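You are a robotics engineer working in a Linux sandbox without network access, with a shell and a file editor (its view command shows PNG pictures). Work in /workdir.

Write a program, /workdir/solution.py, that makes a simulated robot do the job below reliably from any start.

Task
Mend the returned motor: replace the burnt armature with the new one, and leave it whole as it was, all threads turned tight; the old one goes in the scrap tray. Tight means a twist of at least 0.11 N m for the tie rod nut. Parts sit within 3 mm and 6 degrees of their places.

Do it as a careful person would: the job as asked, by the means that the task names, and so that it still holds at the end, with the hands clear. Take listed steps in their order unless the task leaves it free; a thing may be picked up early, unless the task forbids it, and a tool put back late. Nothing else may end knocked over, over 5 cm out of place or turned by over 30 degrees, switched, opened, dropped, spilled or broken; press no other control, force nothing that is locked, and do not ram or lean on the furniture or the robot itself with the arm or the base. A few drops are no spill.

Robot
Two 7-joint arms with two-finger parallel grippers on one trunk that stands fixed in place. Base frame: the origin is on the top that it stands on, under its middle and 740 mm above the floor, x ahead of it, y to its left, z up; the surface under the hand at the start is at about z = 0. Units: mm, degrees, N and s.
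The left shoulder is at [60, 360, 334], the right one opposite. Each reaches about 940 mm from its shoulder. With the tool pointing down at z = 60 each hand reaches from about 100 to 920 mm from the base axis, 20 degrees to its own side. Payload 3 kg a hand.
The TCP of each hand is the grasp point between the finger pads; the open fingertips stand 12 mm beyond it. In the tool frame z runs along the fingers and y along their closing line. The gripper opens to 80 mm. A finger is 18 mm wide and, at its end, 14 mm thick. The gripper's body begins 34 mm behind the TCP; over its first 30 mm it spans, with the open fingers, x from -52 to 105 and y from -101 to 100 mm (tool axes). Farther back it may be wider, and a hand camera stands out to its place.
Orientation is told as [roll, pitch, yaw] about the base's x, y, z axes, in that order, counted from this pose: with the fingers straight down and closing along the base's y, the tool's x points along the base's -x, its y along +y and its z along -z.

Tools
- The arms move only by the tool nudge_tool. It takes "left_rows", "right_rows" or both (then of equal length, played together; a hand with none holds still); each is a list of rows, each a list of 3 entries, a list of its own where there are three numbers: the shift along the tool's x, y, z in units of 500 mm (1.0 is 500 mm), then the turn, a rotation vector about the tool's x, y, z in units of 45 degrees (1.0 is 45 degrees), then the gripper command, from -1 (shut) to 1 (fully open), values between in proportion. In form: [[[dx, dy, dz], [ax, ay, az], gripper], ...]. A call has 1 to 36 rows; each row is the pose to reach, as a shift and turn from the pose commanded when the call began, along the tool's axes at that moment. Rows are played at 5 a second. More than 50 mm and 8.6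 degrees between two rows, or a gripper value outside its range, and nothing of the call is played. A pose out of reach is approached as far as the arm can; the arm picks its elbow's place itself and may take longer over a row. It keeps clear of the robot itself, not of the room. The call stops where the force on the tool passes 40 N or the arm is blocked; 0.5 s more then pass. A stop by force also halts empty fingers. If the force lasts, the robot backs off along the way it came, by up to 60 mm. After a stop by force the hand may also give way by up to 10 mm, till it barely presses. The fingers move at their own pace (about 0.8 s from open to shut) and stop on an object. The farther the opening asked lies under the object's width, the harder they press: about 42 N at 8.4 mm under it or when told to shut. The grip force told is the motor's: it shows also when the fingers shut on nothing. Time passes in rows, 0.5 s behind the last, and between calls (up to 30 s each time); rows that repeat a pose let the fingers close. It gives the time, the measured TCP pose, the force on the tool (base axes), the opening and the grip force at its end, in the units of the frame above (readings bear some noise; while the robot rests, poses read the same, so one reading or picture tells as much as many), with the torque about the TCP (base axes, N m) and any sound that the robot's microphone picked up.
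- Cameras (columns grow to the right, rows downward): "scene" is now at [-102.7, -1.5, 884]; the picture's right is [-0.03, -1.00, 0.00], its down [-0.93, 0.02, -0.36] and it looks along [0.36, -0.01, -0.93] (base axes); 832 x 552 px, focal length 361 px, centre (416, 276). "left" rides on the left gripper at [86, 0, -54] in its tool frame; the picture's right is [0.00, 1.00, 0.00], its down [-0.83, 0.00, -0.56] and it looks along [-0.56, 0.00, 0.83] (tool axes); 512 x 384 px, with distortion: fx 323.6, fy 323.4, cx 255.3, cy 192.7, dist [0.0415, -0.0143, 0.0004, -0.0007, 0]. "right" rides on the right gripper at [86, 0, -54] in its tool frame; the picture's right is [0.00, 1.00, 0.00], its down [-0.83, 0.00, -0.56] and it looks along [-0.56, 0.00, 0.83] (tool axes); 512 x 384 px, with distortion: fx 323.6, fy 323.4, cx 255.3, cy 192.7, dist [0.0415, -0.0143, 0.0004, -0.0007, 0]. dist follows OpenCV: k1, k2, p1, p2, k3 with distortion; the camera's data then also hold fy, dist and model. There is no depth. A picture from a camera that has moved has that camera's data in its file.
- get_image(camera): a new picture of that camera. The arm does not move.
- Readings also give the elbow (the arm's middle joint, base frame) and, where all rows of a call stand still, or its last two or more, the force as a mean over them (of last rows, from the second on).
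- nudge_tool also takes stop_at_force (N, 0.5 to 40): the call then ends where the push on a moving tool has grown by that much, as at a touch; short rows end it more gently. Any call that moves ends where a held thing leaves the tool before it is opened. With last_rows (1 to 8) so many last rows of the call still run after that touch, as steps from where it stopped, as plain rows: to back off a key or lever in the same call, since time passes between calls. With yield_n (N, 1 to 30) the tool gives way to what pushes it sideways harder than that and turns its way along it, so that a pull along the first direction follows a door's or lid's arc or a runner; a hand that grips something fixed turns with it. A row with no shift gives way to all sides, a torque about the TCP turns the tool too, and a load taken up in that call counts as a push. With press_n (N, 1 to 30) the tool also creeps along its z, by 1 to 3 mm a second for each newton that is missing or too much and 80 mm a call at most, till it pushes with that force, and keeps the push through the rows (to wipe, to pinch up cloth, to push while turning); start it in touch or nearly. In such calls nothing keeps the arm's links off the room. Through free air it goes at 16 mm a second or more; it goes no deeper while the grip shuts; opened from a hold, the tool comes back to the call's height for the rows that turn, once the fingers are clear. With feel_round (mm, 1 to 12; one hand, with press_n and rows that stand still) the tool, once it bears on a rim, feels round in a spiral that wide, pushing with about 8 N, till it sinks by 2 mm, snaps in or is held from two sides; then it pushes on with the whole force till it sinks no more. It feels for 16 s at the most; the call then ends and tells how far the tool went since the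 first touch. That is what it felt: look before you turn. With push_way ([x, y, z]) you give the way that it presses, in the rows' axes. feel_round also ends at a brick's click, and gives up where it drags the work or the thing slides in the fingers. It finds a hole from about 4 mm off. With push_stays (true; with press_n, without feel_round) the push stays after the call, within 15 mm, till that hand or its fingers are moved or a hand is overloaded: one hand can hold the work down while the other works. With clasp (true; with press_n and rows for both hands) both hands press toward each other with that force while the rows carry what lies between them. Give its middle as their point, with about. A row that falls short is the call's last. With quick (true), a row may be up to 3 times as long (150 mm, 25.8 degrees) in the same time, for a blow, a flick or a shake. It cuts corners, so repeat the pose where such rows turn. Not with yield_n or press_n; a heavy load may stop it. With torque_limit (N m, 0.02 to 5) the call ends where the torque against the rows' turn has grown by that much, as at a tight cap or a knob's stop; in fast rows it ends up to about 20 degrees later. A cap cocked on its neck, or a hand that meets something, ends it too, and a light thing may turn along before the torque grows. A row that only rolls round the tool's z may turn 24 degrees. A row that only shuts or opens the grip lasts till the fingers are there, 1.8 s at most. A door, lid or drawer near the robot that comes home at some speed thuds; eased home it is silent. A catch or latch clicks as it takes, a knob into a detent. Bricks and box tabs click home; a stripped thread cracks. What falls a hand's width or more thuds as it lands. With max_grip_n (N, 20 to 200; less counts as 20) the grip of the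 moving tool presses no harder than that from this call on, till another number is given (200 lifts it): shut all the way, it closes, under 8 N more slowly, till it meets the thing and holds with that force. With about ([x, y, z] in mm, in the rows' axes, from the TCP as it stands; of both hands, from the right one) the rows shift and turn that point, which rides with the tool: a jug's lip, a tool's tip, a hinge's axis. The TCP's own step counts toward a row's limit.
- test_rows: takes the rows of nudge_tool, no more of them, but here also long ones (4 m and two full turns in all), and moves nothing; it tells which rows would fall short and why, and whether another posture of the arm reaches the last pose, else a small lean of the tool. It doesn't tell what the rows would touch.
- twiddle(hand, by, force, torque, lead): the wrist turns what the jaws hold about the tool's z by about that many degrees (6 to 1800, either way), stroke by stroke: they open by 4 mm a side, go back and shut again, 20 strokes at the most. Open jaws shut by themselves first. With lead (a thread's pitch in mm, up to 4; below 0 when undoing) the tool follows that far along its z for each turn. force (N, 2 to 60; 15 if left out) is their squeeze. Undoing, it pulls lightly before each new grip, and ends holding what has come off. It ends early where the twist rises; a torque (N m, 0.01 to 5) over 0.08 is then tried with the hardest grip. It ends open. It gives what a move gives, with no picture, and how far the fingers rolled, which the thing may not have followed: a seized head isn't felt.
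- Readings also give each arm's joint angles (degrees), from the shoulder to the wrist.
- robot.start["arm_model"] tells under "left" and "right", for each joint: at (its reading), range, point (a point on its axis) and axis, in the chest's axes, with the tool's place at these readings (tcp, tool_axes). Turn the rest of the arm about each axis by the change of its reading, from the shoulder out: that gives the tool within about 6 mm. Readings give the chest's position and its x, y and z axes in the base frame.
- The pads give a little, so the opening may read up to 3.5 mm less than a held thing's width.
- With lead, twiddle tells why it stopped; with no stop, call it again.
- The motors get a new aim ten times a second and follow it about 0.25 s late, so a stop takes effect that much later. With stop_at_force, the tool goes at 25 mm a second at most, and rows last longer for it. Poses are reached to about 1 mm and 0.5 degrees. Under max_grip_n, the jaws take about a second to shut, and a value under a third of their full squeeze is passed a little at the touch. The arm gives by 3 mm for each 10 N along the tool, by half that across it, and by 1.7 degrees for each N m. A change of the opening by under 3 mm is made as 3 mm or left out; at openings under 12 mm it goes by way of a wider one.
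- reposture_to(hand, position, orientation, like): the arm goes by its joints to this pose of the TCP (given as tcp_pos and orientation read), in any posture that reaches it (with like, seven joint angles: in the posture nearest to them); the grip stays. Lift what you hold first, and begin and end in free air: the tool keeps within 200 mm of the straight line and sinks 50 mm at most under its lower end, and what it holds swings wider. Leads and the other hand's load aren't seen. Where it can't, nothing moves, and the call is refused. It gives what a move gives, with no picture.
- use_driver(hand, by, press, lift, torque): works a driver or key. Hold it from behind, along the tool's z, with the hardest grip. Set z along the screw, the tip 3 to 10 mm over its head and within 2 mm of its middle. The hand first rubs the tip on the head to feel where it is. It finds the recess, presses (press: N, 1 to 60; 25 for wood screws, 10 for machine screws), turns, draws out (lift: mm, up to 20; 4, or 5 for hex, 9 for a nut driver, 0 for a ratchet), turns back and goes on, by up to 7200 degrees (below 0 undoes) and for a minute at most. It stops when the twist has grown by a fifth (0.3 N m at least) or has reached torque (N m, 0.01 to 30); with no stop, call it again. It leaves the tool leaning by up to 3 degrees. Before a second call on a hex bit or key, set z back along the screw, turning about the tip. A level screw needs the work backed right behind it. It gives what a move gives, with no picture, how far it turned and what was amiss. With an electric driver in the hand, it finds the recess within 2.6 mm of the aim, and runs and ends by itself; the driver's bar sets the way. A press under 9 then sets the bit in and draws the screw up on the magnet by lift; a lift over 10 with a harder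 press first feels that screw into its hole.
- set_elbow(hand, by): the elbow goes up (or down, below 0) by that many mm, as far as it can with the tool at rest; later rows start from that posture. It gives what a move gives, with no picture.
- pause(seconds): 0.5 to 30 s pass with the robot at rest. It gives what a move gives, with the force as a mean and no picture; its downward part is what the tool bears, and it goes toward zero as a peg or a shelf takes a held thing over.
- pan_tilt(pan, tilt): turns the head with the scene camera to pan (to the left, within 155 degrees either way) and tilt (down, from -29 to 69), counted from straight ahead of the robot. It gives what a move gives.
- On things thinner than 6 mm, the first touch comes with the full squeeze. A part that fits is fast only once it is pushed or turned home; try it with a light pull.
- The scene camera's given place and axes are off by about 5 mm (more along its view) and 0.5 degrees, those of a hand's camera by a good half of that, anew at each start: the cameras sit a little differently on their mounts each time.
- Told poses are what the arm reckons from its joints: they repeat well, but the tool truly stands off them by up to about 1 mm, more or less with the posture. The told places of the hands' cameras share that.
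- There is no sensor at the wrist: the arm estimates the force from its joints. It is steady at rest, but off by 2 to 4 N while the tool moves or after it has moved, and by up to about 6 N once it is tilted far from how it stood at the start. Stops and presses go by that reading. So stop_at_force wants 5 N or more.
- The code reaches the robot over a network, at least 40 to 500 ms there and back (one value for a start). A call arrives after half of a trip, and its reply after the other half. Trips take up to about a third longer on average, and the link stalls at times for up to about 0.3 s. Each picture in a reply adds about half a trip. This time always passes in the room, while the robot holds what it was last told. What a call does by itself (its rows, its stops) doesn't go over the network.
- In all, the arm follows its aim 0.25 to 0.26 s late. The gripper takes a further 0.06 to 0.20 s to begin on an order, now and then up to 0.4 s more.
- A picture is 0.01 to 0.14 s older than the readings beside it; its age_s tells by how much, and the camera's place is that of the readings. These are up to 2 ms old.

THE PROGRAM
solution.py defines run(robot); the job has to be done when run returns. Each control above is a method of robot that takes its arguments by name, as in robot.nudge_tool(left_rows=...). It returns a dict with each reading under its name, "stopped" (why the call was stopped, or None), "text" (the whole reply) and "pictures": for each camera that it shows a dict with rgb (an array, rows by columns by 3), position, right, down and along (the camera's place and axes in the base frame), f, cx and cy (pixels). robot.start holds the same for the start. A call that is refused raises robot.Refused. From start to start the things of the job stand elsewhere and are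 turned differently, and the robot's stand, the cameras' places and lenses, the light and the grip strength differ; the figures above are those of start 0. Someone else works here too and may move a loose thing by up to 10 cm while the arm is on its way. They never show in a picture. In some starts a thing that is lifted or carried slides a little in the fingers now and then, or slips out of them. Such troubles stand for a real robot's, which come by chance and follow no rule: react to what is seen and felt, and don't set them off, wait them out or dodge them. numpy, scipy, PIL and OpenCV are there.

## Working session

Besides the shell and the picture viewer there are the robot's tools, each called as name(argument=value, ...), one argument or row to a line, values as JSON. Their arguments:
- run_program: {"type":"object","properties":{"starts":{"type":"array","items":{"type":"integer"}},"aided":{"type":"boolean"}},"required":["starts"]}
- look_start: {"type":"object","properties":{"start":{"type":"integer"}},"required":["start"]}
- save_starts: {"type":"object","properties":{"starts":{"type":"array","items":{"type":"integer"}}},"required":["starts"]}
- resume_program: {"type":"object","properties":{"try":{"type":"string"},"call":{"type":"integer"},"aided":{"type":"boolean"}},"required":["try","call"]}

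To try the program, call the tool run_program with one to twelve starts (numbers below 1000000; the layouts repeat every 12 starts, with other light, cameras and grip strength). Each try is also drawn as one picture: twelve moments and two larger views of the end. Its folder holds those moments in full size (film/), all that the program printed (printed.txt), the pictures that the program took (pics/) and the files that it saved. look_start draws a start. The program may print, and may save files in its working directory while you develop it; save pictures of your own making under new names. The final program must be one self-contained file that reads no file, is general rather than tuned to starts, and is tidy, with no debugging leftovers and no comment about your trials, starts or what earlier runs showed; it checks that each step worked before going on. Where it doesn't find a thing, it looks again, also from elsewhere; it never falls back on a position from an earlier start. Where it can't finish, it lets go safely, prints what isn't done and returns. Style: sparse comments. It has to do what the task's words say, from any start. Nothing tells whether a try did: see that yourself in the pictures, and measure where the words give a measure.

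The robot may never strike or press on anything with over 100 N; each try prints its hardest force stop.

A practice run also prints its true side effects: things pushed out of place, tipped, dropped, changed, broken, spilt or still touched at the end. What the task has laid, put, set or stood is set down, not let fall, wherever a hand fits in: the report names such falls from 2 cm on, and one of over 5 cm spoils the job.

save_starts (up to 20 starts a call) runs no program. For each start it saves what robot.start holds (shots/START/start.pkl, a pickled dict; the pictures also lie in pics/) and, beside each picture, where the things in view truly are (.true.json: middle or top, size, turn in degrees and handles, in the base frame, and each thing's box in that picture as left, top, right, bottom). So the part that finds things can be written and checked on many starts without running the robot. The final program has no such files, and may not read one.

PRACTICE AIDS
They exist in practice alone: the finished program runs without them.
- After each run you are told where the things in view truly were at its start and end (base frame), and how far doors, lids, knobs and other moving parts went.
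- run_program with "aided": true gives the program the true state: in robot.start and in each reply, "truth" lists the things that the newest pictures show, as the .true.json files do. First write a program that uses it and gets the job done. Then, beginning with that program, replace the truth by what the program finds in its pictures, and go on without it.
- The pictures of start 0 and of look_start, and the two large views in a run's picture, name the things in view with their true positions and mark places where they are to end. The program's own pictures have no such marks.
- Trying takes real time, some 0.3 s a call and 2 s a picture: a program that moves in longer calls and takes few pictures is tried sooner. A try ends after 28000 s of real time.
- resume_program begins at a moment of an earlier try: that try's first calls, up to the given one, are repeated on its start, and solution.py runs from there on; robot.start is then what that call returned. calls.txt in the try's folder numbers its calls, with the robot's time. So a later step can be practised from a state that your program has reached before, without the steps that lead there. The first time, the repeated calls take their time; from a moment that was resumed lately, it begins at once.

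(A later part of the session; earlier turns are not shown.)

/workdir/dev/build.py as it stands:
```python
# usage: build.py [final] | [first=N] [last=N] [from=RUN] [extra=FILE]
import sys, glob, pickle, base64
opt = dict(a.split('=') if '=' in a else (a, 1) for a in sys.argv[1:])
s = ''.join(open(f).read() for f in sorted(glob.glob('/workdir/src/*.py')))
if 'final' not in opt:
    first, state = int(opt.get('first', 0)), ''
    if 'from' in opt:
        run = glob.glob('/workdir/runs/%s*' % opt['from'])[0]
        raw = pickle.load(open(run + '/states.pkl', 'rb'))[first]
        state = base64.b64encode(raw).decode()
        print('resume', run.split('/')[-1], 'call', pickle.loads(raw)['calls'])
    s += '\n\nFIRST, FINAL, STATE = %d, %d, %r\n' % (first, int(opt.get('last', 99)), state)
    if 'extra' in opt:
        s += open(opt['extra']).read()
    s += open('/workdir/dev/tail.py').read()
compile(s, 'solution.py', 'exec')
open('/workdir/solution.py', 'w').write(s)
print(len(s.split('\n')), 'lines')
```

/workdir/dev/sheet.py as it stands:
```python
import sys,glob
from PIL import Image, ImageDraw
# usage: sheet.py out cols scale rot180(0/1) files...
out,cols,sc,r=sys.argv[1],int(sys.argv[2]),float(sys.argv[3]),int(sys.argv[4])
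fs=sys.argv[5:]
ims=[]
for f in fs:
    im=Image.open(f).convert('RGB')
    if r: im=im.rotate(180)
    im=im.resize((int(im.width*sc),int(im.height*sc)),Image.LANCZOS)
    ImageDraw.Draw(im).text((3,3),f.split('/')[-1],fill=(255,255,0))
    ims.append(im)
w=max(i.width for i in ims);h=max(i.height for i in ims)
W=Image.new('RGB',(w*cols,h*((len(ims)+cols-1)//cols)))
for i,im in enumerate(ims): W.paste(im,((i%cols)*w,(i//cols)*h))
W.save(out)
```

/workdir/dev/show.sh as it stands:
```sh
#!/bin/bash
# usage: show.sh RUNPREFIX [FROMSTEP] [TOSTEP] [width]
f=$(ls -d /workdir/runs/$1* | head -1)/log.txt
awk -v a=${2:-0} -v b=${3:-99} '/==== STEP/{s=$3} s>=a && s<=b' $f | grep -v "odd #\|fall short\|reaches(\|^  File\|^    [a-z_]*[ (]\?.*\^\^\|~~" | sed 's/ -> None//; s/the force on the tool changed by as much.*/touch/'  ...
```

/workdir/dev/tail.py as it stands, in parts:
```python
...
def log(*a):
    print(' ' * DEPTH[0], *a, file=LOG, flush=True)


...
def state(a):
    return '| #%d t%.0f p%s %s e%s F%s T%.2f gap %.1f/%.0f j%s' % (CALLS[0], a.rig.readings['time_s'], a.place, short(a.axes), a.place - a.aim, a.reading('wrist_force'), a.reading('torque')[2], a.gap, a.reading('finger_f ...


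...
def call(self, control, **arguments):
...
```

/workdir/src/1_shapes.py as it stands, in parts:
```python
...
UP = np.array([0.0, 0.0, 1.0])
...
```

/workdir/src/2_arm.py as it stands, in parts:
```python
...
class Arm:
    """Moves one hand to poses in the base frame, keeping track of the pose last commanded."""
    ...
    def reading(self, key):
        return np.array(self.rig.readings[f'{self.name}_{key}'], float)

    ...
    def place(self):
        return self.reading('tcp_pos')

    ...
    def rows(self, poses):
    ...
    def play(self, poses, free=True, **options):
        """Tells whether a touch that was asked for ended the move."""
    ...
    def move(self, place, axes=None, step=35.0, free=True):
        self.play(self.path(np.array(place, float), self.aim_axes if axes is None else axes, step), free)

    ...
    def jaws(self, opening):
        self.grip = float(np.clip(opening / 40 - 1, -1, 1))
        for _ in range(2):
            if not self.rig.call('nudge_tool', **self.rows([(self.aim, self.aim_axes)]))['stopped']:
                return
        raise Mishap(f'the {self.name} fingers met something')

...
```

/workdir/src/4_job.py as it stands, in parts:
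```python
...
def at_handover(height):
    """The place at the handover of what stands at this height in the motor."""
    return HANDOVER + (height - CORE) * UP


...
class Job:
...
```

```bash
cd /workdir && python dev/sheet.py /tmp/a.png 2 1.3 0 runs/011_start1/pics/137_right.png runs/011_start1/pics/140_right.png runs/011_start1/pics/150_right.png runs/011_start1/pics/151_left.png; cat dev/x_nut.py
```

```text
def finale(self):
    arm = self.left
    def peek():
        SHOWN.clear()
        self.rig.call('get_image', camera='left')
        log('      ', [(t['name'][:10], t['centre'][2], t['yaw'], t.get('tilt')) for t in LAST['truth'] if 'nut' in t['name'] or 'shield' in t['name']])
    def top(name):
        arm.rise(150, 8); arm.jaws(0)
        arm.move(level(self.rod(name), 144), step=4); arm.move(level(self.rod(name), 138.5), step=1.5, free=False)
        log('TOP', name, state(arm)); arm.rise(155, 8); peek()
    def to(name, twist):
        arm.rise(155, 8); arm.jaws(24)
        self.bench.travel(arm, *self.over_nut(name, 160, twist)); arm.feel(level(self.rod(name), 130))
    def ramp_torque(step, n):
        arm.close_on(14.5)
        out = []
        for k in range(n):
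            Arm.play(arm, [(arm.aim, arm.aim_axes @ turn(step))] * 2, False)
            out.append('%.1f:%.2f' % (arm.yaw, arm.reading('torque')[2]))
        log('RAMP', ' '.join(out)); arm.jaws(24)
    to('second nut', 0); ramp_torque(-3, 16); peek()
    arm.close_on(14.5); arm.roll(-60); arm.jaws(24); top('second nut')
    to('first nut', 100)
    arm.twiddle(by=720, lead=PITCH); top('first nut')
    to('first nut', 100)
    arm.twiddle(by=720, lead=PITCH, force=40, torque=0.16); top('first nut')
    to('second nut', 100)
    arm.twiddle(by=720, lead=PITCH, force=40, torque=0.16); top('second nut')
    to('second nut', 0); ramp_torque(3, 6); peek()
    for t in (0.2, 0.3, 0.4, 0.6, 0.9):
        to('second nut', 100)
        arm.twiddle(by=180, lead=PITCH, force=40, torque=t); peek()
    to('first nut', 0); ramp_torque(-2, 16); peek()
Job.finale = finale
```

View /tmp/a.png

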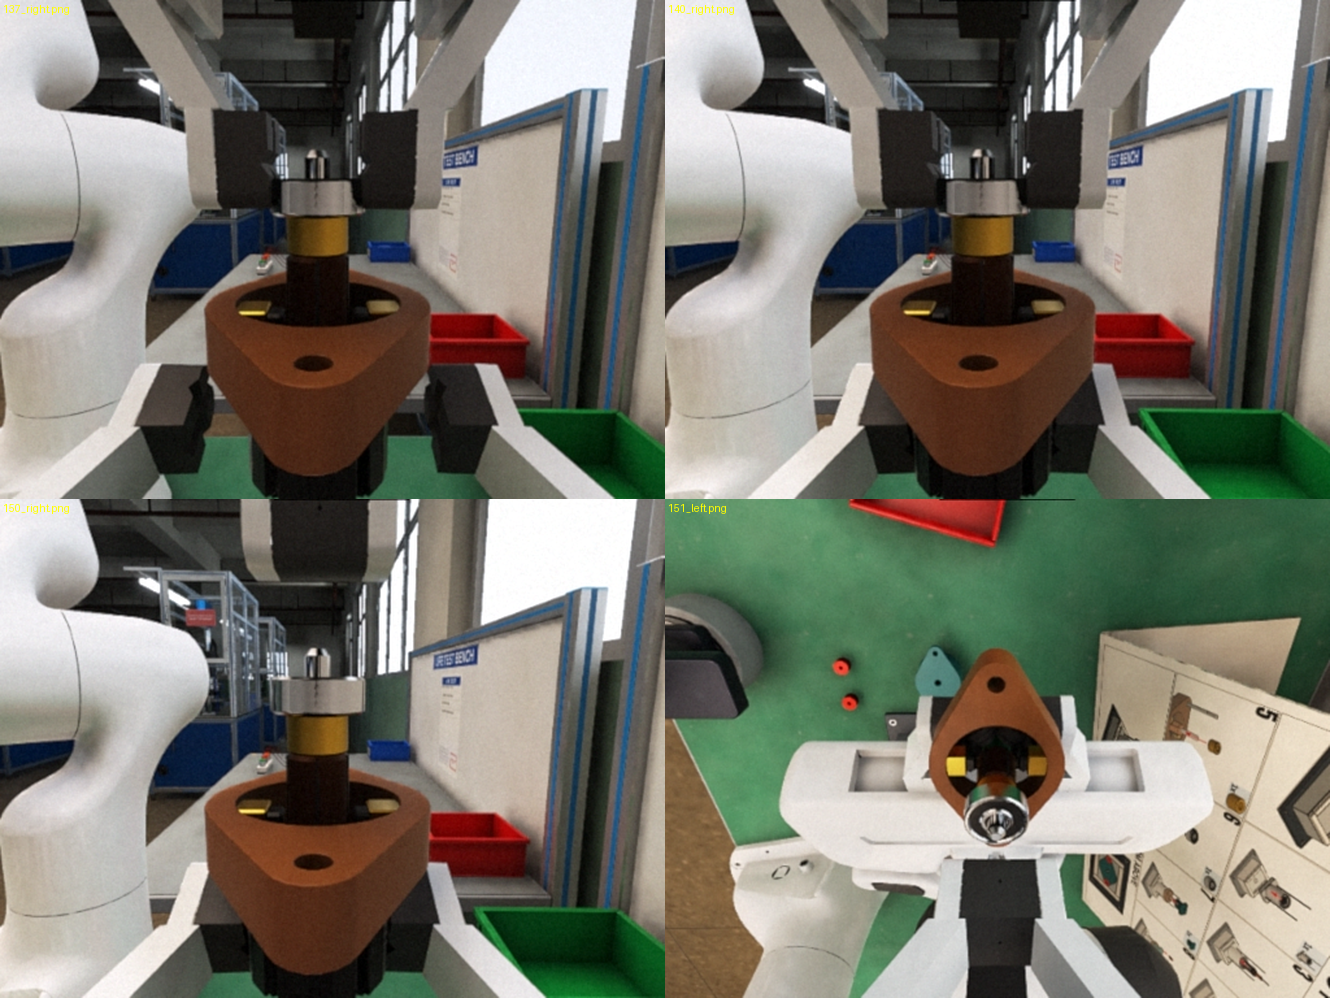

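```bash
cd /workdir && cat > dev/x_pull.py <<'EOF'

def strip(self, name, foot):
    arm = self.left
    def pull(n=12):
        out = []
        for k in range(n):
            Arm.play(arm, [(arm.aim + 1.5 * UP, arm.aim_axes)] * 2, False)
            out.append('z%.1f/%.1f F%.1f R%.1f/%.1f g%.1f' % (arm.aim[2] - 291, arm.place[2] - 291, arm.reading('wrist_force')[2], self.right.reading('wrist_force')[2], self.right.place[2] - 291, arm.gap))
            if arm.gap < 10: break
        log('PULL', '\n     '.join(out))
        self.rig.call('get_image', camera='right')
    arm.load = None
    for z in (106,):
        arm.jaws(36)
        arm.move(at_handover(z), step=2, free=False)
        arm.jaws(0)
        self.rig.call('get_image', camera='right')
        log(state(arm))
        pull(18)
Job.strip = strip
EOF
python dev/build.py first=6 last=6 from=035_start105 extra=dev/x_pull.py
```

```text
resume 035_start105 call 213
1520 lines
```

resume_program(
  try="035_start105",
  call=213,
  aided=true,
)

```text
start 105: the program ran to its end; ended at 535 s after 23 calls; force stops 0; side effects: rm burnt is still touched; rm bearing is still touched; picture: runs/036_start105/film.png
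truly, at the start (base frame, mm): motor housing middle [210.0, -150.0, 76.0], turned -90.0 degrees; new armature middle [244.0, -267.0, 15.0], turned -96.0 degrees; brush ring middle [210.0, -150.0, 82.0], turned -90.0 degrees; end shield middle [210.0, -150.0, 101.0], turned -90.0 degrees; tie rod nut middle [210.0, -119.0, 122.0], turned -90.0 degrees; tie rod nut middle [210.0, -181.0, 122.0], turned -90.0 degrees; scrap tray top [177.0, 139.0, 4.0], turned -106.0 degrees; returned motor leaflet middle [472.0, -79.0, 133.0], turned -81.0 degrees; parts bin middle [545.0, -670.0, 35.0], turned -90.0 degrees
truly, at the end (base frame, mm): motor housing middle [210.0, -150.0, 76.0], turned -89.0 degrees; new armature middle [319.0, 289.0, 15.0], turned -60.0 degrees; brush ring middle [320.0, 99.0, 370.0], turned -89.0 degrees; brass spacer middle [320.0, 100.0, 390.0], turned -89.0 degrees; rear bearing middle [321.0, 100.0, 421.0], turned -90.0 degrees; end shield middle [330.0, -235.0, 14.0], turned 1.0 degrees; tie rod nut middle [196.0, -31.0, 7.0], turned -158.0 degrees; burnt armature middle [320.0, 100.0, 356.0], turned -89.0 degrees; scrap tray top [177.0, 139.0, 4.0], turned -106.0 degrees; returned motor leaflet middle [472.0, -79.0, 133.0], turned -81.0 degrees; scrap tray middle [177.0, 139.0, 15.0], turned -106.0 degrees
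The motor is mended and the burnt armature is in the scrap tray.
```

```bash
cd /workdir && cat runs/036_start105/log.txt | cut -c1-200; python dev/sheet.py /tmp/a.png 2 1.3 0 $(ls runs/036_start105/pics/*_right.png | tail -2)
```

```text
 ==== STEP 6 take off the bearing after call 213 t 503.4
 > strip(bearing 102)
  | #217 t508 p[320.  100.1 397.4] ypr[-90.    0.    0.1] e[0.  0.1 0.4] F[-1.7 -1.2  2.4] T-0.19 gap 17.6/26 j[ 51  -5  -3 -41]
  PULL z107.5/106.8 F0.6 R-0.7/58.5 g17.6
     z109.0/107.3 F-1.7 R2.4/59.1 g17.6
     z110.5/108.3 F-4.5 R3.9/60.0 g17.6
     z112.0/109.5 F-7.6 R7.4/61.3 g17.6
     z113.5/110.2 F-9.5 R8.9/61.9 g17.6
     z115.0/111.1 F-11.6 R10.9/63.1 g17.6
     z116.5/111.9 F-13.2 R11.9/63.6 g17.6
     z118.0/112.7 F-14.9 R14.4/64.2 g17.6
     z119.5/113.8 F-16.2 R15.5/64.7 g17.6
     z121.0/115.8 F-15.8 R15.6/64.5 g17.6
     z122.5/116.9 F-18.0 R18.0/65.8 g17.6
     z124.0/118.2 F-18.6 R18.1/65.9 g17.6
     z125.5/120.0 F-18.9 R18.0/65.9 g17.6
     z127.0/121.1 F-19.1 R17.9/65.9 g17.6
     z128.5/122.9 F-18.8 R17.2/65.9 g17.6
     z130.0/129.3 F2.2 R-1.6/58.2 g17.6
     z131.5/131.4 F2.2 R-1.5/58.2 g17.6
     z133.0/132.9 F2.1 R-1.6/58.2 g17.6
 ==== END calls 236 t 534.4
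```

View /tmp/a.png

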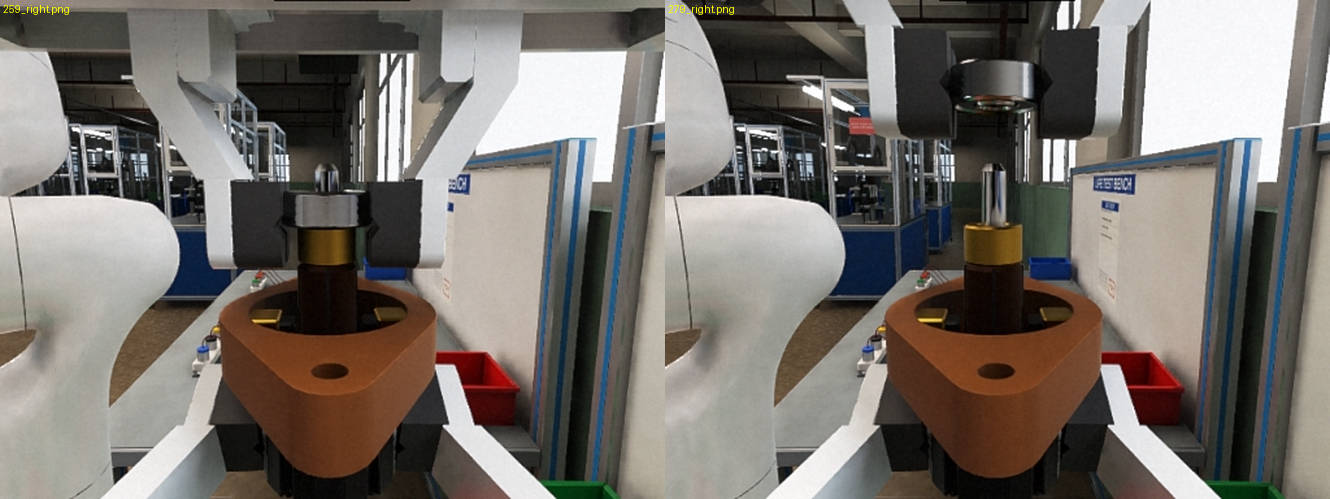

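```bash
cd /workdir && cat > dev/x_pull.py <<'EOF'

def strip(self, name, foot):
    arm = self.left
    def pull(n=12):
        out = []
        for k in range(n):
            Arm.play(arm, [(arm.aim + 1.5 * UP, arm.aim_axes)] * 2, False)
            out.append('z%.1f/%.1f F%.1f R%.1f/%.1f g%.1f' % (arm.aim[2] - 291, arm.place[2] - 291, arm.reading('wrist_force')[2], self.right.reading('wrist_force')[2], self.right.place[2] - 291, arm.gap))
            if arm.gap < 10: break
        log('PULL', '\n     '.join(out))
        self.rig.call('get_image', camera='right')
    arm.load = None
    pull(16)
    arm.jaws(36)
    arm.move(at_handover(105.5), step=2, free=False)
    arm.grip = -1.0
    self.rig.call('nudge_tool', **arm.rows([(arm.aim, arm.aim_axes)] * 12), max_grip_n=20)
    log(state(arm))
    pull(26)
Job.strip = strip
EOF
python dev/build.py first=6 last=6 from=035_start105 extra=dev/x_pull.py
```

```text
resume 035_start105 call 213
1520 lines
```

resume_program(
  try="035_start105",
  call=213,
  aided=true,
)

```text
start 105: the program ran to its end; ended at 599 s after 61 calls; force stops 0; side effects: rm burnt is still touched; rm bearing is still touched; picture: runs/037_start105/film.png
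truly, at the start (base frame, mm): motor housing middle [210.0, -150.0, 76.0], turned -90.0 degrees; new armature middle [244.0, -267.0, 15.0], turned -96.0 degrees; brush ring middle [210.0, -150.0, 82.0], turned -90.0 degrees; end shield middle [210.0, -150.0, 101.0], turned -90.0 degrees; tie rod nut middle [210.0, -119.0, 122.0], turned -90.0 degrees; tie rod nut middle [210.0, -181.0, 122.0], turned -90.0 degrees; scrap tray top [177.0, 139.0, 4.0], turned -106.0 degrees; returned motor leaflet middle [472.0, -79.0, 133.0], turned -81.0 degrees; parts bin middle [545.0, -670.0, 35.0], turned -90.0 degrees
truly, at the end (base frame, mm): motor housing middle [210.0, -150.0, 76.0], turned -89.0 degrees; new armature middle [319.0, 289.0, 15.0], turned -60.0 degrees; brush ring middle [320.0, 99.0, 369.0], turned -89.0 degrees; brass spacer middle [320.0, 99.0, 389.0], turned -89.0 degrees; rear bearing middle [320.0, 100.0, 432.0], turned -90.0 degrees; end shield middle [330.0, -235.0, 14.0], turned 1.0 degrees; tie rod nut middle [196.0, -31.0, 7.0], turned -158.0 degrees; tie rod nut middle [280.0, 102.0, 7.0], turned -49.0 degrees; burnt armature middle [321.0, 99.0, 355.0], turned -89.0 degrees; scrap tray top [177.0, 139.0, 4.0], turned -106.0 degrees; returned motor leaflet middle [472.0, -79.0, 133.0], turned -81.0 degrees; scrap tray middle [177.0, 139.0, 15.0], turned -106.0 degrees
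Trouble in "take off the bearing": the left hand was stopped: stopped in row 2 (left hand): the held thing left the tool; the commanded pose is now the measured one
The motor is mended and the burnt armature is in the scrap tray.
```

```bash
cd /workdir && cat runs/037_start105/log.txt | cut -c1-200
```

```text
 ==== STEP 6 take off the bearing after call 213 t 503.4
 > strip(bearing 102)
     STOP #224 nudge_tool stopped in row 2 (left hand): the held thing left the tool; the commanded pose is now the measured one
  !! strip(bearing 102) the left hand was stopped: stopped in row 2 (left hand): the held thing left the tool; the commanded pose is now the measured one 
 > recover()
  > free_hands()
 ==== STEP 6 take off the bearing after call 226 t 522.0
 > strip(bearing 102)
  PULL z181.5/181.4 F0.4 R-1.2/57.1 g58.3
     z183.0/183.1 F0.3 R-1.2/57.1 g58.3
     z184.5/184.4 F0.3 R-1.2/57.1 g58.3
     z186.0/185.5 F0.8 R-1.1/57.1 g58.3
     z187.5/187.1 F0.6 R-1.1/57.1 g58.3
     z189.0/188.8 F1.0 R-1.2/57.1 g58.3
     z190.5/190.4 F1.1 R-1.2/57.1 g58.3
     z192.0/192.1 F1.2 R-1.2/57.1 g58.3
     z193.5/193.0 F1.0 R-1.1/57.1 g58.3
     z195.0/195.1 F0.8 R-1.2/57.1 g58.3
     z196.5/196.0 F1.0 R-1.2/57.1 g58.3
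     z198.0/198.0 F0.9 R-1.2/57.1 g58.3
     z199.5/199.6 F0.7 R-1.2/57.1 g58.3
     z201.0/200.3 F1.0 R-1.2/57.1 g58.3
     z202.5/202.3 F0.6 R-1.3/57.1 g58.3
     z204.0/203.8 F0.9 R-1.2/57.1 g58.3
  | #247 t562 p[319.9  99.8 396.6] ypr[-90.    0.    0.1] e[-0.1 -0.2  0.1] F[-1.3 -1.4  2. ] T-0.23 gap 17.6/18 j[ 50  -4  -2 -42]
  PULL z107.0/106.1 F-0.2 R1.7/57.6 g17.6
     z108.5/106.8 F-3.3 R3.8/58.4 g17.6
     z110.0/107.7 F-5.6 R6.3/59.4 g17.6
     z111.5/108.4 F-7.2 R8.0/60.2 g17.6
     z113.0/109.3 F-9.0 R9.4/61.0 g17.6
     z114.5/110.4 F-11.2 R10.9/62.1 g17.6
     z116.0/111.6 F-11.3 R11.4/62.4 g17.6
     z117.5/113.4 F-11.4 R11.0/62.3 g17.6
     z119.0/114.0 F-13.2 R12.5/62.9 g17.6
     z120.5/114.9 F-15.6 R14.7/63.9 g17.6
     z122.0/116.2 F-18.1 R17.3/64.8 g17.6
     z123.5/117.6 F-17.6 R17.8/64.7 g17.6
     z125.0/118.7 F-17.9 R18.0/64.9 g17.6
     z126.5/120.3 F-18.2 R18.0/65.0 g17.6
     z128.0/122.0 F-18.7 R18.0/65.0 g17.6
     z129.5/128.5 F0.6 R-2.0/57.2 g17.6
     z131.0/130.7 F0.1 R-2.1/57.2 g17.6
     z132.5/132.1 F0.0 R-2.0/57.2 g17.6
     z134.0/134.1 F0.7 R-2.1/57.2 g17.6
     z135.5/135.0 F0.5 R-2.0/57.2 g17.6
     z137.0/136.9 F1.0 R-2.0/57.2 g17.6
     z138.5/138.5 F0.8 R-2.0/57.2 g17.6
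     z140.0/140.1 F0.5 R-2.1/57.2 g17.6
     z141.5/141.3 F0.0 R-2.0/57.2 g17.6
     z143.0/142.8 F-0.4 R-2.1/57.2 g17.6
     z144.5/144.4 F-0.1 R-2.9/57.2 g17.6
 ==== END calls 274 t 597.7
```

```bash
cd /workdir
cat runs/035_start107/printed.txt | cut -c1-120 | head -30; dev/show.sh 035_start107 8 10 230 | grep -v "truth scrap\|reposture\|look()" | head -120
```

```text
Trouble in "take off the ring": the left hand closed to 19 mm on a thing of 44 mm
Trouble in "fit the armature": the armature does not go on
Trouble in "fit the armature": the armature does not go on
Trouble in "fit the armature": the armature does not go on
Trouble in "fit the armature": the armature does not go on
Trouble in "fit the armature": the armature does not go on
Trouble in "fit the armature": the armature does not go on
Trouble in "fit the armature": the armature does not go on
Not done: fit the armature, fit the ring, fit the spacer, fit the bearing, fit the shield, fit the first nut, fit the se
 ==== STEP 8 take off the ring after call 213 t 521.0
 > strip(ring 73.50)
  > present()
   R.feel([320.    98.19 349.15]) -> False | #220 t546 p[320.4  98.  348.5] ypr[-90.1 115.1  -0.1] e[ 0.4  -0.19 -0.65] F[ 1.3 -1.8 -1.4] T-0.19 gap 29.2/44 j[ 29  15 140  17]
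  > grip_at([320.  100.  378.5] -90 44 39.20)
   L.feel([320.  100.  378.5]) -> False | #224 t553 p[320.6  99.2 381.7] ypr[-90.1   0.    0.2] e[ 0.6 -0.8  3.2] F[ 2.1 -2.4  7.3] T0.02 gap 79.6/0 j[ 51  -5  -3 -42]
   !! L.close_on(44) the left hand closed to 19 mm on a thing of 44 mm | #225 t559 p[319.6  99.4 383.6] ypr[-89.9  -0.3   0.1] e[-0.4 -0.6  5.1] F[-3.   0.6 13.6] T-0.07 gap 19.2/43 j[ 51  -5  -3 -42]
   !! grip_at([320.  100.  378.5] -90 44 39.20) the left hand closed to 19 mm on a thing of 44 mm 
  !! strip(ring 73.50) the left hand closed to 19 mm on a thing of 44 mm 
 > recover()
  > free_hands()
 ==== STEP 8 take off the ring after call 227 t 563.8
 > strip(ring 73.50)
  > present()
  > grip_at([320.  100.  378.5] -90 44 39.20)
   L.feel([320.  100.  378.5]) -> False | #231 t572 p[320.1  99.7 378.3] ypr[-89.9   0.1  -0.1] e[ 0.1 -0.3 -0.2] F[ 1.  -3.5  0.6] T0.05 gap 80.0/0 j[ 51  -5  -3 -41]
   L.close_on(44) | #232 t573 p[320.2  99.7 378.3] ypr[-89.9   0.1  -0.1] e[ 0.2 -0.3 -0.2] F[ 0.9 -3.6  0.7] T0.05 gap 44.4/43 j[ 51  -5  -3 -41]
  L.hold(ring Fit(1.00 [320.  100.  364.5] -90.0) Grasp([ 0.  0. 14.] [44. 60.  0.  0.  0.  0.])) | #232 t573 p[320.2  99.7 378.3] ypr[-89.9   0.1  -0.1] e[ 0.2 -0.3 -0.2] F[ 0.9 -3.6  0.7] T0.05 gap 44.4/43 j[ 51  -5  -3 -41]
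  L.feel([320.  100.  427.7]) -> False | #233 t579 p[320.  100.2 428. ] ypr[-89.9   0.1  -0.1] e[0.  0.2 0.3] F[ 0.9 -2.5  2.1] T-0.10 gap 44.4/43 j[ 52  -6  -3 -41]
  > park(L)
   > spot_for(ring ((L Grasp([ 0.  0. 14.] [44. 60.  0.  0.  0.  0.])) (L Grasp([ 0.  0. 14.] [44. 60.  0.  0.  0.  0.]))))
   < spot_for -> Fit(17.60 [352.  78.   0.] 0.0) 
   > set_down(L Fit(17.60 [352.  78.   0.] 0.0) Grasp([ 0.  0. 14.] [44. 60.  0.  0.  0.  0.]))
       STOP #244 nudge_tool stopped in row 19 (left hand): touch
    L.feel([352.  78.  12.]) -> True | #244 t610 p[352.2  77.4  16.9] ypr[-0.1 -0.   0.1] e[0. 0. 0.] F[ 1.7 -2.1  1.5] T0.02 gap 43.8/40 j[39  2 -8 50]
    L.release(59.80) | #245 t612 p[351.6  77.8  17. ] ypr[-0.1 -0.1  0.1] e[-0.6  0.4  0.1] F[ 0.8 -1.9  1.6] T-0.06 gap 60.0/0 j[39  2 -8 50]
 ==== STEP 9 scrap the old armature after call 246 t 613.4
 > scrap_old()
        truth motor housing [210.0, -51.0, 76.0] yaw -90.0 tilt 0
        truth brush ring [353.0, 78.0, 6.0] yaw 149.0 tilt 0
        truth end shield [291.0, 164.0, 14.0] yaw -149.0 tilt 0
        truth tie rod nut [316.0, -42.0, 7.0] yaw 110.0 tilt 0
        truth tie rod nut [364.0, -6.0, 7.0] yaw -56.0 tilt 0
        truth burnt armature [141.0, 145.0, 250.0] yaw -29.0 tilt 99
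  search(TRAY [134.27 156.47   0.  ] 160 <function Job.sightings.<locals>.<lambda> at 0x7f3106f87560>) -> Fit(0.82 [135.36 157.41   0.  ] 103.2) 
  best_grasp(R [10] tray) -> Grasp([ 0.  0. 23.] [30. 46.  0. 14.  0.  0.]) 
  > confirm(R tray)
         truth burnt armature [136.0, 154.0, 151.0] yaw -26.0 tilt 94
  > set_down(R Fit(0.82 [135.36 157.41   0.  ] 103.2) Grasp([ 0.  0. 23.] [30. 46.  0. 14.  0.  0.]))
   R.feel([135.36 157.41  21.  ]) -> False | #262 t658 p[135.3 157.6  21. ] ypr[103.3  13.9   0.2] e[-0.06  0.19  0.  ] F[-0.1 -0.5 -0.4] T0.34 gap 29.2/43 j[ 54  27 -32   2]
   R.release(45.20) | #263 t659 p[135.4 157.7  21.2] ypr[103.3  13.9   0.1] e[0.04 0.29 0.2 ] F[-0.2 -0.5  1. ] T0.33 gap 45.2/0 j[ 54  27 -32   2]
 ==== STEP 10 fit the armature after call 264 t 660.6
 > fit(armature)
  > measure_site(armature)
   > measure(L RODS Fit(0.65 [209.98 -50.79   0.  ] -90.1))
          truth burnt armature [134.0, 156.0, 19.0] yaw -78.0 tilt 90
    locate(RODS Fit(0.65 [209.98 -50.79   0.  ] -90.1) 8.00) -> Fit(0.89 [209.86 -50.89   0.  ] -89.8) 
          truth brass spacer [365.0, -66.0, 4.0] yaw -4.0 tilt 0
    locate(RODS Fit(0.89 [209.86 -50.89   0.  ] -89.8) 8.00) -> Fit(0.61 [209.33 -50.74   0.  ] -89.8) 
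   < measure -> Fit(0.61 [209.59 -50.82   0.  ] -89.8) 
  > hand_over_new()
   > ready_spare()
    > find(armature)
     > measure(L ARMATURE Fit(0.94 [ 308.52 -138.98    0.  ] 190.9) 14 False)
            truth rear bearing [364.0, -271.0, 4.0] yaw -180.0 tilt 0
      locate(ARMATURE Fit(0.94 [ 308.52 -138.98    0.  ] 190.9) 14) -> Fit(0.69 [ 305.55 -140.19    0.  ] 190.3) 
      locate(ARMATURE Fit(0.69 [ 305.55 -140.19    0.  ] 190.3) 14) -> Fit(0.66 [ 306.19 -139.61    0.  ] 190.3) 
     < measure -> Fit(0.66 [ 305.87 -139.9     0.  ] 190.3) 
    < find -> L 
   > take(R armature Grasp([-0.85  0.   16.81] [ 30.  46. 180.  25.   0.   0.]))
    > confirm(R armature)
    R.feel([ 306.7  -139.75   16.81]) -> False | #290 t725 p[ 306.4 -139.9   17.2] ypr[10.5 25.2 -0.1] e[-0.3  -0.15  0.39] F[0.4 1.4 0.8] T0.29 gap 45.2/0 j[ 3 30 -3 26]
    R.close_on(30 2.50) | #291 t726 p[ 306.3 -140.    17.3] ypr[10.5 25.2 -0.1] e[-0.4  -0.25  0.49] F[-0.1  1.1  1.3] T0.27 gap 29.2/43 j[ 3 30 -3 26]
    R.hold(armature Fit(0.66 [ 305.87 -139.9     0.  ] 190.3) Grasp([-0.85  0.   16.81] [ 30.  46. 180.  25.   0.   0.])) | #291 t726 p[ 306.3 -140.    17.3] ypr[10.5 25.2 -0.1] e[-0.4  -0.25  0.49] F[-0.1  1.1  1.3] T0.27 gap 29.
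   > present()
    R.feel([320.    98.19 349.15]) -> False | #304 t764 p[319.7  98.3 348.8] ypr[-90.1 114.8   0. ] e[-0.3   0.11 -0.35] F[ 2.3 -0.1 -2.1] T-0.01 gap 29.2/43 j[ 33  12 140  17]
   > grip_at([320.  100.  402.7] 180 5 24)
    L.feel([320.  100.  402.7]) -> False | #308 t772 p[320.3  99.7 402.9] ypr[-179.7    0.1   -0.1] e[ 0.3 -0.3  0.2] F[ 1.5 -2.5  2. ] T-0.02 gap 28.8/0 j[  65  -17  -10 -124]
    L.close_on(5) | #309 t773 p[320.3  99.9 402.9] ypr[179.8   0.1  -0.3] e[ 0.3 -0.1  0.2] F[ 1.7 -1.7  1.7] T0.07 gap 4.2/43 j[  65  -17  -10 -125]
   L.hold(armature Fit(1.00 [320.3  99.9 305. ] 0.0)) | #309 t773 p[320.3  99.9 402.9] ypr[179.8   0.1  -0.3] e[ 0.3 -0.1  0.2] F[ 1.7 -1.7  1.7] T0.07 gap 4.2/43 j[  65  -17  -10 -125]
   R.release(52) | #310 t775 p[319.8  97.8 348.8] ypr[-90.2 114.8   0. ] e[-0.2  -0.39 -0.35] F[ 2.8 -0.8 -0.9] T0.02 gap 52.0/0 j[ 32  12 140  17]
  > lower_onto(armature)
   L.settle([209.59 -50.82  52.  ] ypr[-89.8   0.    0. ] [-0.17  0.   97.9 ]) | #321 t806 p[209.5 -50.7 149.7] ypr[-90.    0.1   0. ] e[-0.09 -0.05 -0.2 ] F[ 1.1 -2.5  1.8] T0.10 gap 4.4/43 j[ 57  12   0 -19]
      STOP #322 nudge_tool stopped in row 23 (left hand): touch
   L.feel([209.59 -50.65 107.9 ] 6 1.50) -> True | #322 t812 p[210.  -51.3 120.1] ypr[-90.    0.1   0. ] e[0. 0. 0.] F[-0.4 -2.3  3.3] T-0.03 gap 4.0/43 j[ 57  12  -3 -17]
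   L.settle([209.59 -49.92  52.  ] ypr[-89.8   0.    0. ] [-0.17  0.   97.9 ]) | #325 t818 p[209.5 -49.7 149.5] ypr[-89.5   0.1  -0. ] e[-0.24  0.86 -0.64] F[-0.4 -3.   0.8] T0.08 gap 4.0/43 j[ 56  13   0 -19]
      STOP #326 nudge_tool stopped in row 23 (left hand): touch
   L.feel([209.74 -50.56 107.9 ] 6 1.50) -> True | #326 t823 p[209.3 -50.3 120.1] ypr[-89.5   0.1  -0. ] e[0. 0. 0.] F[-0.5 -2.   2.8] T0.14 gap 4.0/43 j[ 56  12  -3 -17]
   L.settle([209.6  -51.72  52.  ] ypr[-89.8   0.    0. ] [-0.17  0.   97.9 ]) | #333 t837 p[209.6 -50.9 150.2] ypr[-90.   -0.4   0. ] e[ 0.02  0.65 -0.08] F[ 1.2 -2.7  1. ] T0.13 gap 4.0/43 j[ 55  14   0 -20]
      STOP #334 nudge_tool stopped in row 24 (left hand): touch
   L.feel([209.58 -51.55 107.9 ] 6 1.50) -> True | #334 t843 p[209.5 -51.5 120. ] ypr[-90.   -0.4   0. ] e[0. 0. 0.] F[ 1.7 -3.2  0.7] T0.03 gap 4.0/43 j[ 55  13  -3 -17]
   L.settle([210.37 -50.36  52.  ] ypr[-89.8   0.    0. ] [-0.17  0.   97.9 ]) | #336 t847 p[210.3 -50.2 149.5] ypr[-90.    0.1   0. ] e[-0.07 -0.01 -0.4 ] F[ 0.8 -3.2  0.8] T0.11 gap 4.0/43 j[ 55  14   0 -19]
      STOP #337 nudge_tool stopped in row 6 (left hand): touch
   L.feel([210.37 -50.19 107.9 ] 6 1.50) -> True | #337 t849 p[210.6 -50.3 143.9] ypr[-90.    0.1   0. ] e[0. 0. 0.] F[ 1.6 -2.3  3.5] T-0.04 gap 4.0/43 j[ 55  14  -1 -19]
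   L.settle([208.82 -51.27  52.  ] ypr[-89.8   0.    0. ] [-0.17  0.   97.9 ]) | #340 t854 p[208.7 -51.3 149.8] ypr[-89.5   0.1  -0. ] e[-0.29  0.25 -0.34] F[ 1.5 -2.2  1.6] T0.03 gap 4.0/43 j[ 55  14   0 -19]
      STOP #341 nudge_tool stopped in row 24 (left hand): touch
   L.feel([208.99 -51.55 107.9 ] 6 1.50) -> True | #341 t860 p[209.1 -51.9 120.1] ypr[-89.6   0.1   0. ] e[0. 0. 0.] F[-0.3 -1.6  1. ] T0.12 gap 4.0/43 j[ 55  14  -3 -16]
   L.settle([210.37 -51.26  52.  ] ypr[-89.8   0.    0. ] [-0.17  0.   97.9 ]) | #348 t873 p[210.1 -51.1 150.2] ypr[-90.    0.1   0. ] e[-0.41  0.73 -0.33] F[ 0.3 -1.1  2.6] T0.00 gap 4.0/44 j[ 54  15   0 -19]
      STOP #349 nudge_tool stopped in row 23 (left hand): touch
   L.feel([210.51 -51.83 107.9 ] 6 1.50) -> True | #349 t878 p[210.3 -51.5 119.8] ypr[-90.    0.1   0. ] e[0. 0. 0.] F[ 0.  -0.5  3. ] T0.04 gap 4.0/43 j[ 54  15  -3 -17]
   L.settle([208.81 -50.37  52.  ] ypr[-89.8   0.    0. ] [-0.17  0.   97.9 ]) | #354 t888 p[208.8 -50.3 150. ] ypr[-89.6   0.1   0. ] e[-0.36  0.86 -0.06] F[ 1.7 -2.6  2. ] T-0.06 gap 4.0/43 j[ 53  16   0 -19]
      STOP #355 nudge_tool stopped in row 23 (left hand): touch
   L.feel([209.16 -51.16 107.9 ] 6 1.50) -> True | #355 t894 p[209.2 -51.2 120. ] ypr[-89.6   0.1   0. ] e[0. 0. 0.] F[-0.2 -2.1  2.6] T0.07 gap 4.0/43 j[ 53  16  -3 -16]
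   L.settle([209.59 -48.82  52.  ] ypr[-89.8   0.    0. ] [-0.17  0.   97.9 ]) | #359 t902 p[209.5 -48.1 149.8] ypr[-90.1  -0.4   0. ] e[-0.23  0.4  -0.73] F[ 1.2 -2.   2.7] T0.03 gap 4.0/43 j[ 52  16   0 -20]
      STOP #360 nudge_tool stopped in row 24 (left hand): touch
   L.feel([209.73 -48.5  107.9 ] 6 1.50) -> True | #360 t908 p[209.6 -48.4 119.8] ypr[-90.1  -0.4   0. ] e[0. 0. 0.] F[ 0.8 -1.6  3.7] T0.13 gap 4.0/42 j[ 52  16  -3 -17]
   L.settle([209.6  -52.82  52.  ] ypr[-89.8   0.    0. ] [-0.17  0.   97.9 ]) | #367 t922 p[209.  -53.  150.1] ypr[-89.6   0.1   0. ] e[-0.36  0.03  0.05] F[-0.3 -0.7  1.9] T0.04 gap 4.0/43 j[ 52  17   0 -18]
      STOP #368 nudge_tool stopped in row 24 (left hand): touch
   L.feel([209.36 -53.03 107.9 ] 6 1.50) -> True | #368 t927 p[209.4 -53.  120.1] ypr[-89.6   0.1   0. ] e[0. 0. 0.] F[ 0.7 -1.3  1.7] T-0.03 gap 4.0/43 j[ 52  17  -4 -16]
   L.settle([209.58 -47.32  52.  ] ypr[-89.8   0.    0. ] [-0.17  0.   97.9 ]) | #375 t941 p[209.3 -47.6 149.8] ypr[-90.1   0.1   0. ] e[-0.37 -0.3  -0.57] F[ 2.7 -1.2  2.4] T0.15 gap 4.0/43 j[ 51  18   0 -20]
      STOP #376 nudge_tool stopped in row 24 (left hand): touch
   L.feel([209.67 -47.3  107.9 ] 6 1.50) -> True | #376 t946 p[209.7 -48.  120. ] ypr[-90.1   0.1   0. ] e[0. 0. 0.] F[ 1.8 -2.2  2.3] T-0.06 gap 4.0/43 j[ 51  18  -4 -17]
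   L.settle([209.6  -54.32  52.  ] ypr[-89.8   0.    0. ] [-0.17  0.   97.9 ]) | #382 t958 p[209.7 -54.5 149.9] ypr[-89.6   0.2   0. ] e[-0.08  1.02  0.57] F[-0.1 -1.2  3.5] T0.01 gap 4.0/43 j[ 50  19  -1 -18]
      STOP #383 nudge_tool stopped in row 22 (left hand): touch
   L.feel([209.78 -55.52 107.9 ] 6 1.50) -> True | #383 t963 p[209.5 -54.  120.2] ypr[-89.6   0.1   0. ] e[0. 0. 0.] F[-1.6 -0.6 -0.7] T0.09 gap 4.0/43 j[ 50  18  -4 -16]
   L.settle([209.58 -45.82  52.  ] ypr[-89.8   0.    0. ] [-0.17  0.   97.9 ]) | #390 t977 p[209.6 -45.9 152. ] ypr[-89.6  -0.6   0.3] e[ 1.26 -4.94 11.47] F[-0.7 -4.3 26.7] T0.06 gap 4.0/43 j[ 50  19   0 -19]
      STOP #391 nudge_tool stopped in row 3 (left hand): touch
   L.feel([208.34 -40.96 107.9 ] 6 1.50) -> True | #391 t978 p[209.6 -46.4 151.8] ypr[-89.6  -0.7   0.3] e[0. 0. 0.] F[-1.5 -2.   3.8] T-0.07 gap 4.2/43 j[ 49  20   0 -20]
   L.settle([209.61 -55.82  52.  ] ypr[-89.8   0.    0. ] [-0.17  0.   97.9 ]) | #395 t985 p[209.  -55.3 150.1] ypr[-89.7  -0.2   0.3] e[-0.12  0.2  -0.19] F[-0.6 -1.   0.6] T0.12 gap 4.0/43 j[ 49  20  -1 -18]
      STOP #396 nudge_tool stopped in row 7 (left hand): touch
   L.feel([209.12 -55.5  107.9 ] 6 1.50) -> True | #396 t988 p[209.1 -55.8 143. ] ypr[-89.6  -0.3   0.3] e[0. 0. 0.] F[ 0.1 -0.4  2.5] T0.14 gap 4.0/43 j[ 49  20  -2 -17]
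   L.settle([209.57 -44.32  52.  ] ypr[-89.8   0.    0. ] [-0.17  0.   97.9 ]) | #398 t991 p[209.7 -44.5 152.3] ypr[-90.2   0.3  -0.1] e[ 0.13 -0.35  2.4 ] F[-0.1  0.4  6.8] T0.06 gap 4.0/43 j[ 49  20   0 -20]
      STOP #399 nudge_tool stopped in row 4 (left hand): touch
   L.feel([209.57 -44.15 107.9 ] 6 1.50) -> True | #399 t993 p[209.9 -44.3 152.4] ypr[-90.1   0.2  -0.2] e[0. 0. 0.] F[ 2.4 -2.6  3.6] T0.01 gap 4.0/43 j[ 49  20   0 -20]
   L.settle([209.61 -57.32  52.  ] ypr[-89.8   0.    0. ] [-0.17  0.   97.9 ]) | #402 t998 p[209.9 -57.3 149.4] ypr[-89.7   0.2  -0.2] e[-0.4   0.64 -1.14] F[ 1.7 -1.   0.7] T0.12 gap 4.0/43 j[ 49  20  -1 -18]
      STOP #403 nudge_tool stopped in row 7 (left hand): touch
   L.feel([210.3  -57.94 107.9 ] 6 1.50) -> True | #403 t1000 p[209.9 -57.5 143.2] ypr[-89.6   0.2  -0.2] e[0. 0. 0.] F[ 1.2 -1.   1.6] T0.01 gap 4.0/43 j[ 49  20  -1 -18]
   L.settle([209.57 -42.82  52.  ] ypr[-89.8   0.    0. ] [-0.17  0.   97.9 ]) | #410 t1013 p[209.7 -42.5 152.3] ypr[-90.1  -0.9   0.5] e[ 2.38 -4.4  11.48] F[ 1.4 -4.9 27. ] T0.06 gap 4.0/43 j[ 48  21   0 -20]
      STOP #411 nudge_tool stopped in row 3 (left hand): touch
   L.feel([207.32 -38.1  107.9 ] 6 1.50) -> True | #411 t1014 p[209.5 -43.8 152. ] ypr[-90.1  -1.1   0.5] e[0. 0. 0.] F[ 2.  -3.9  2.3] T0.02 gap 4.2/43 j[ 48  21   0 -20]
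```

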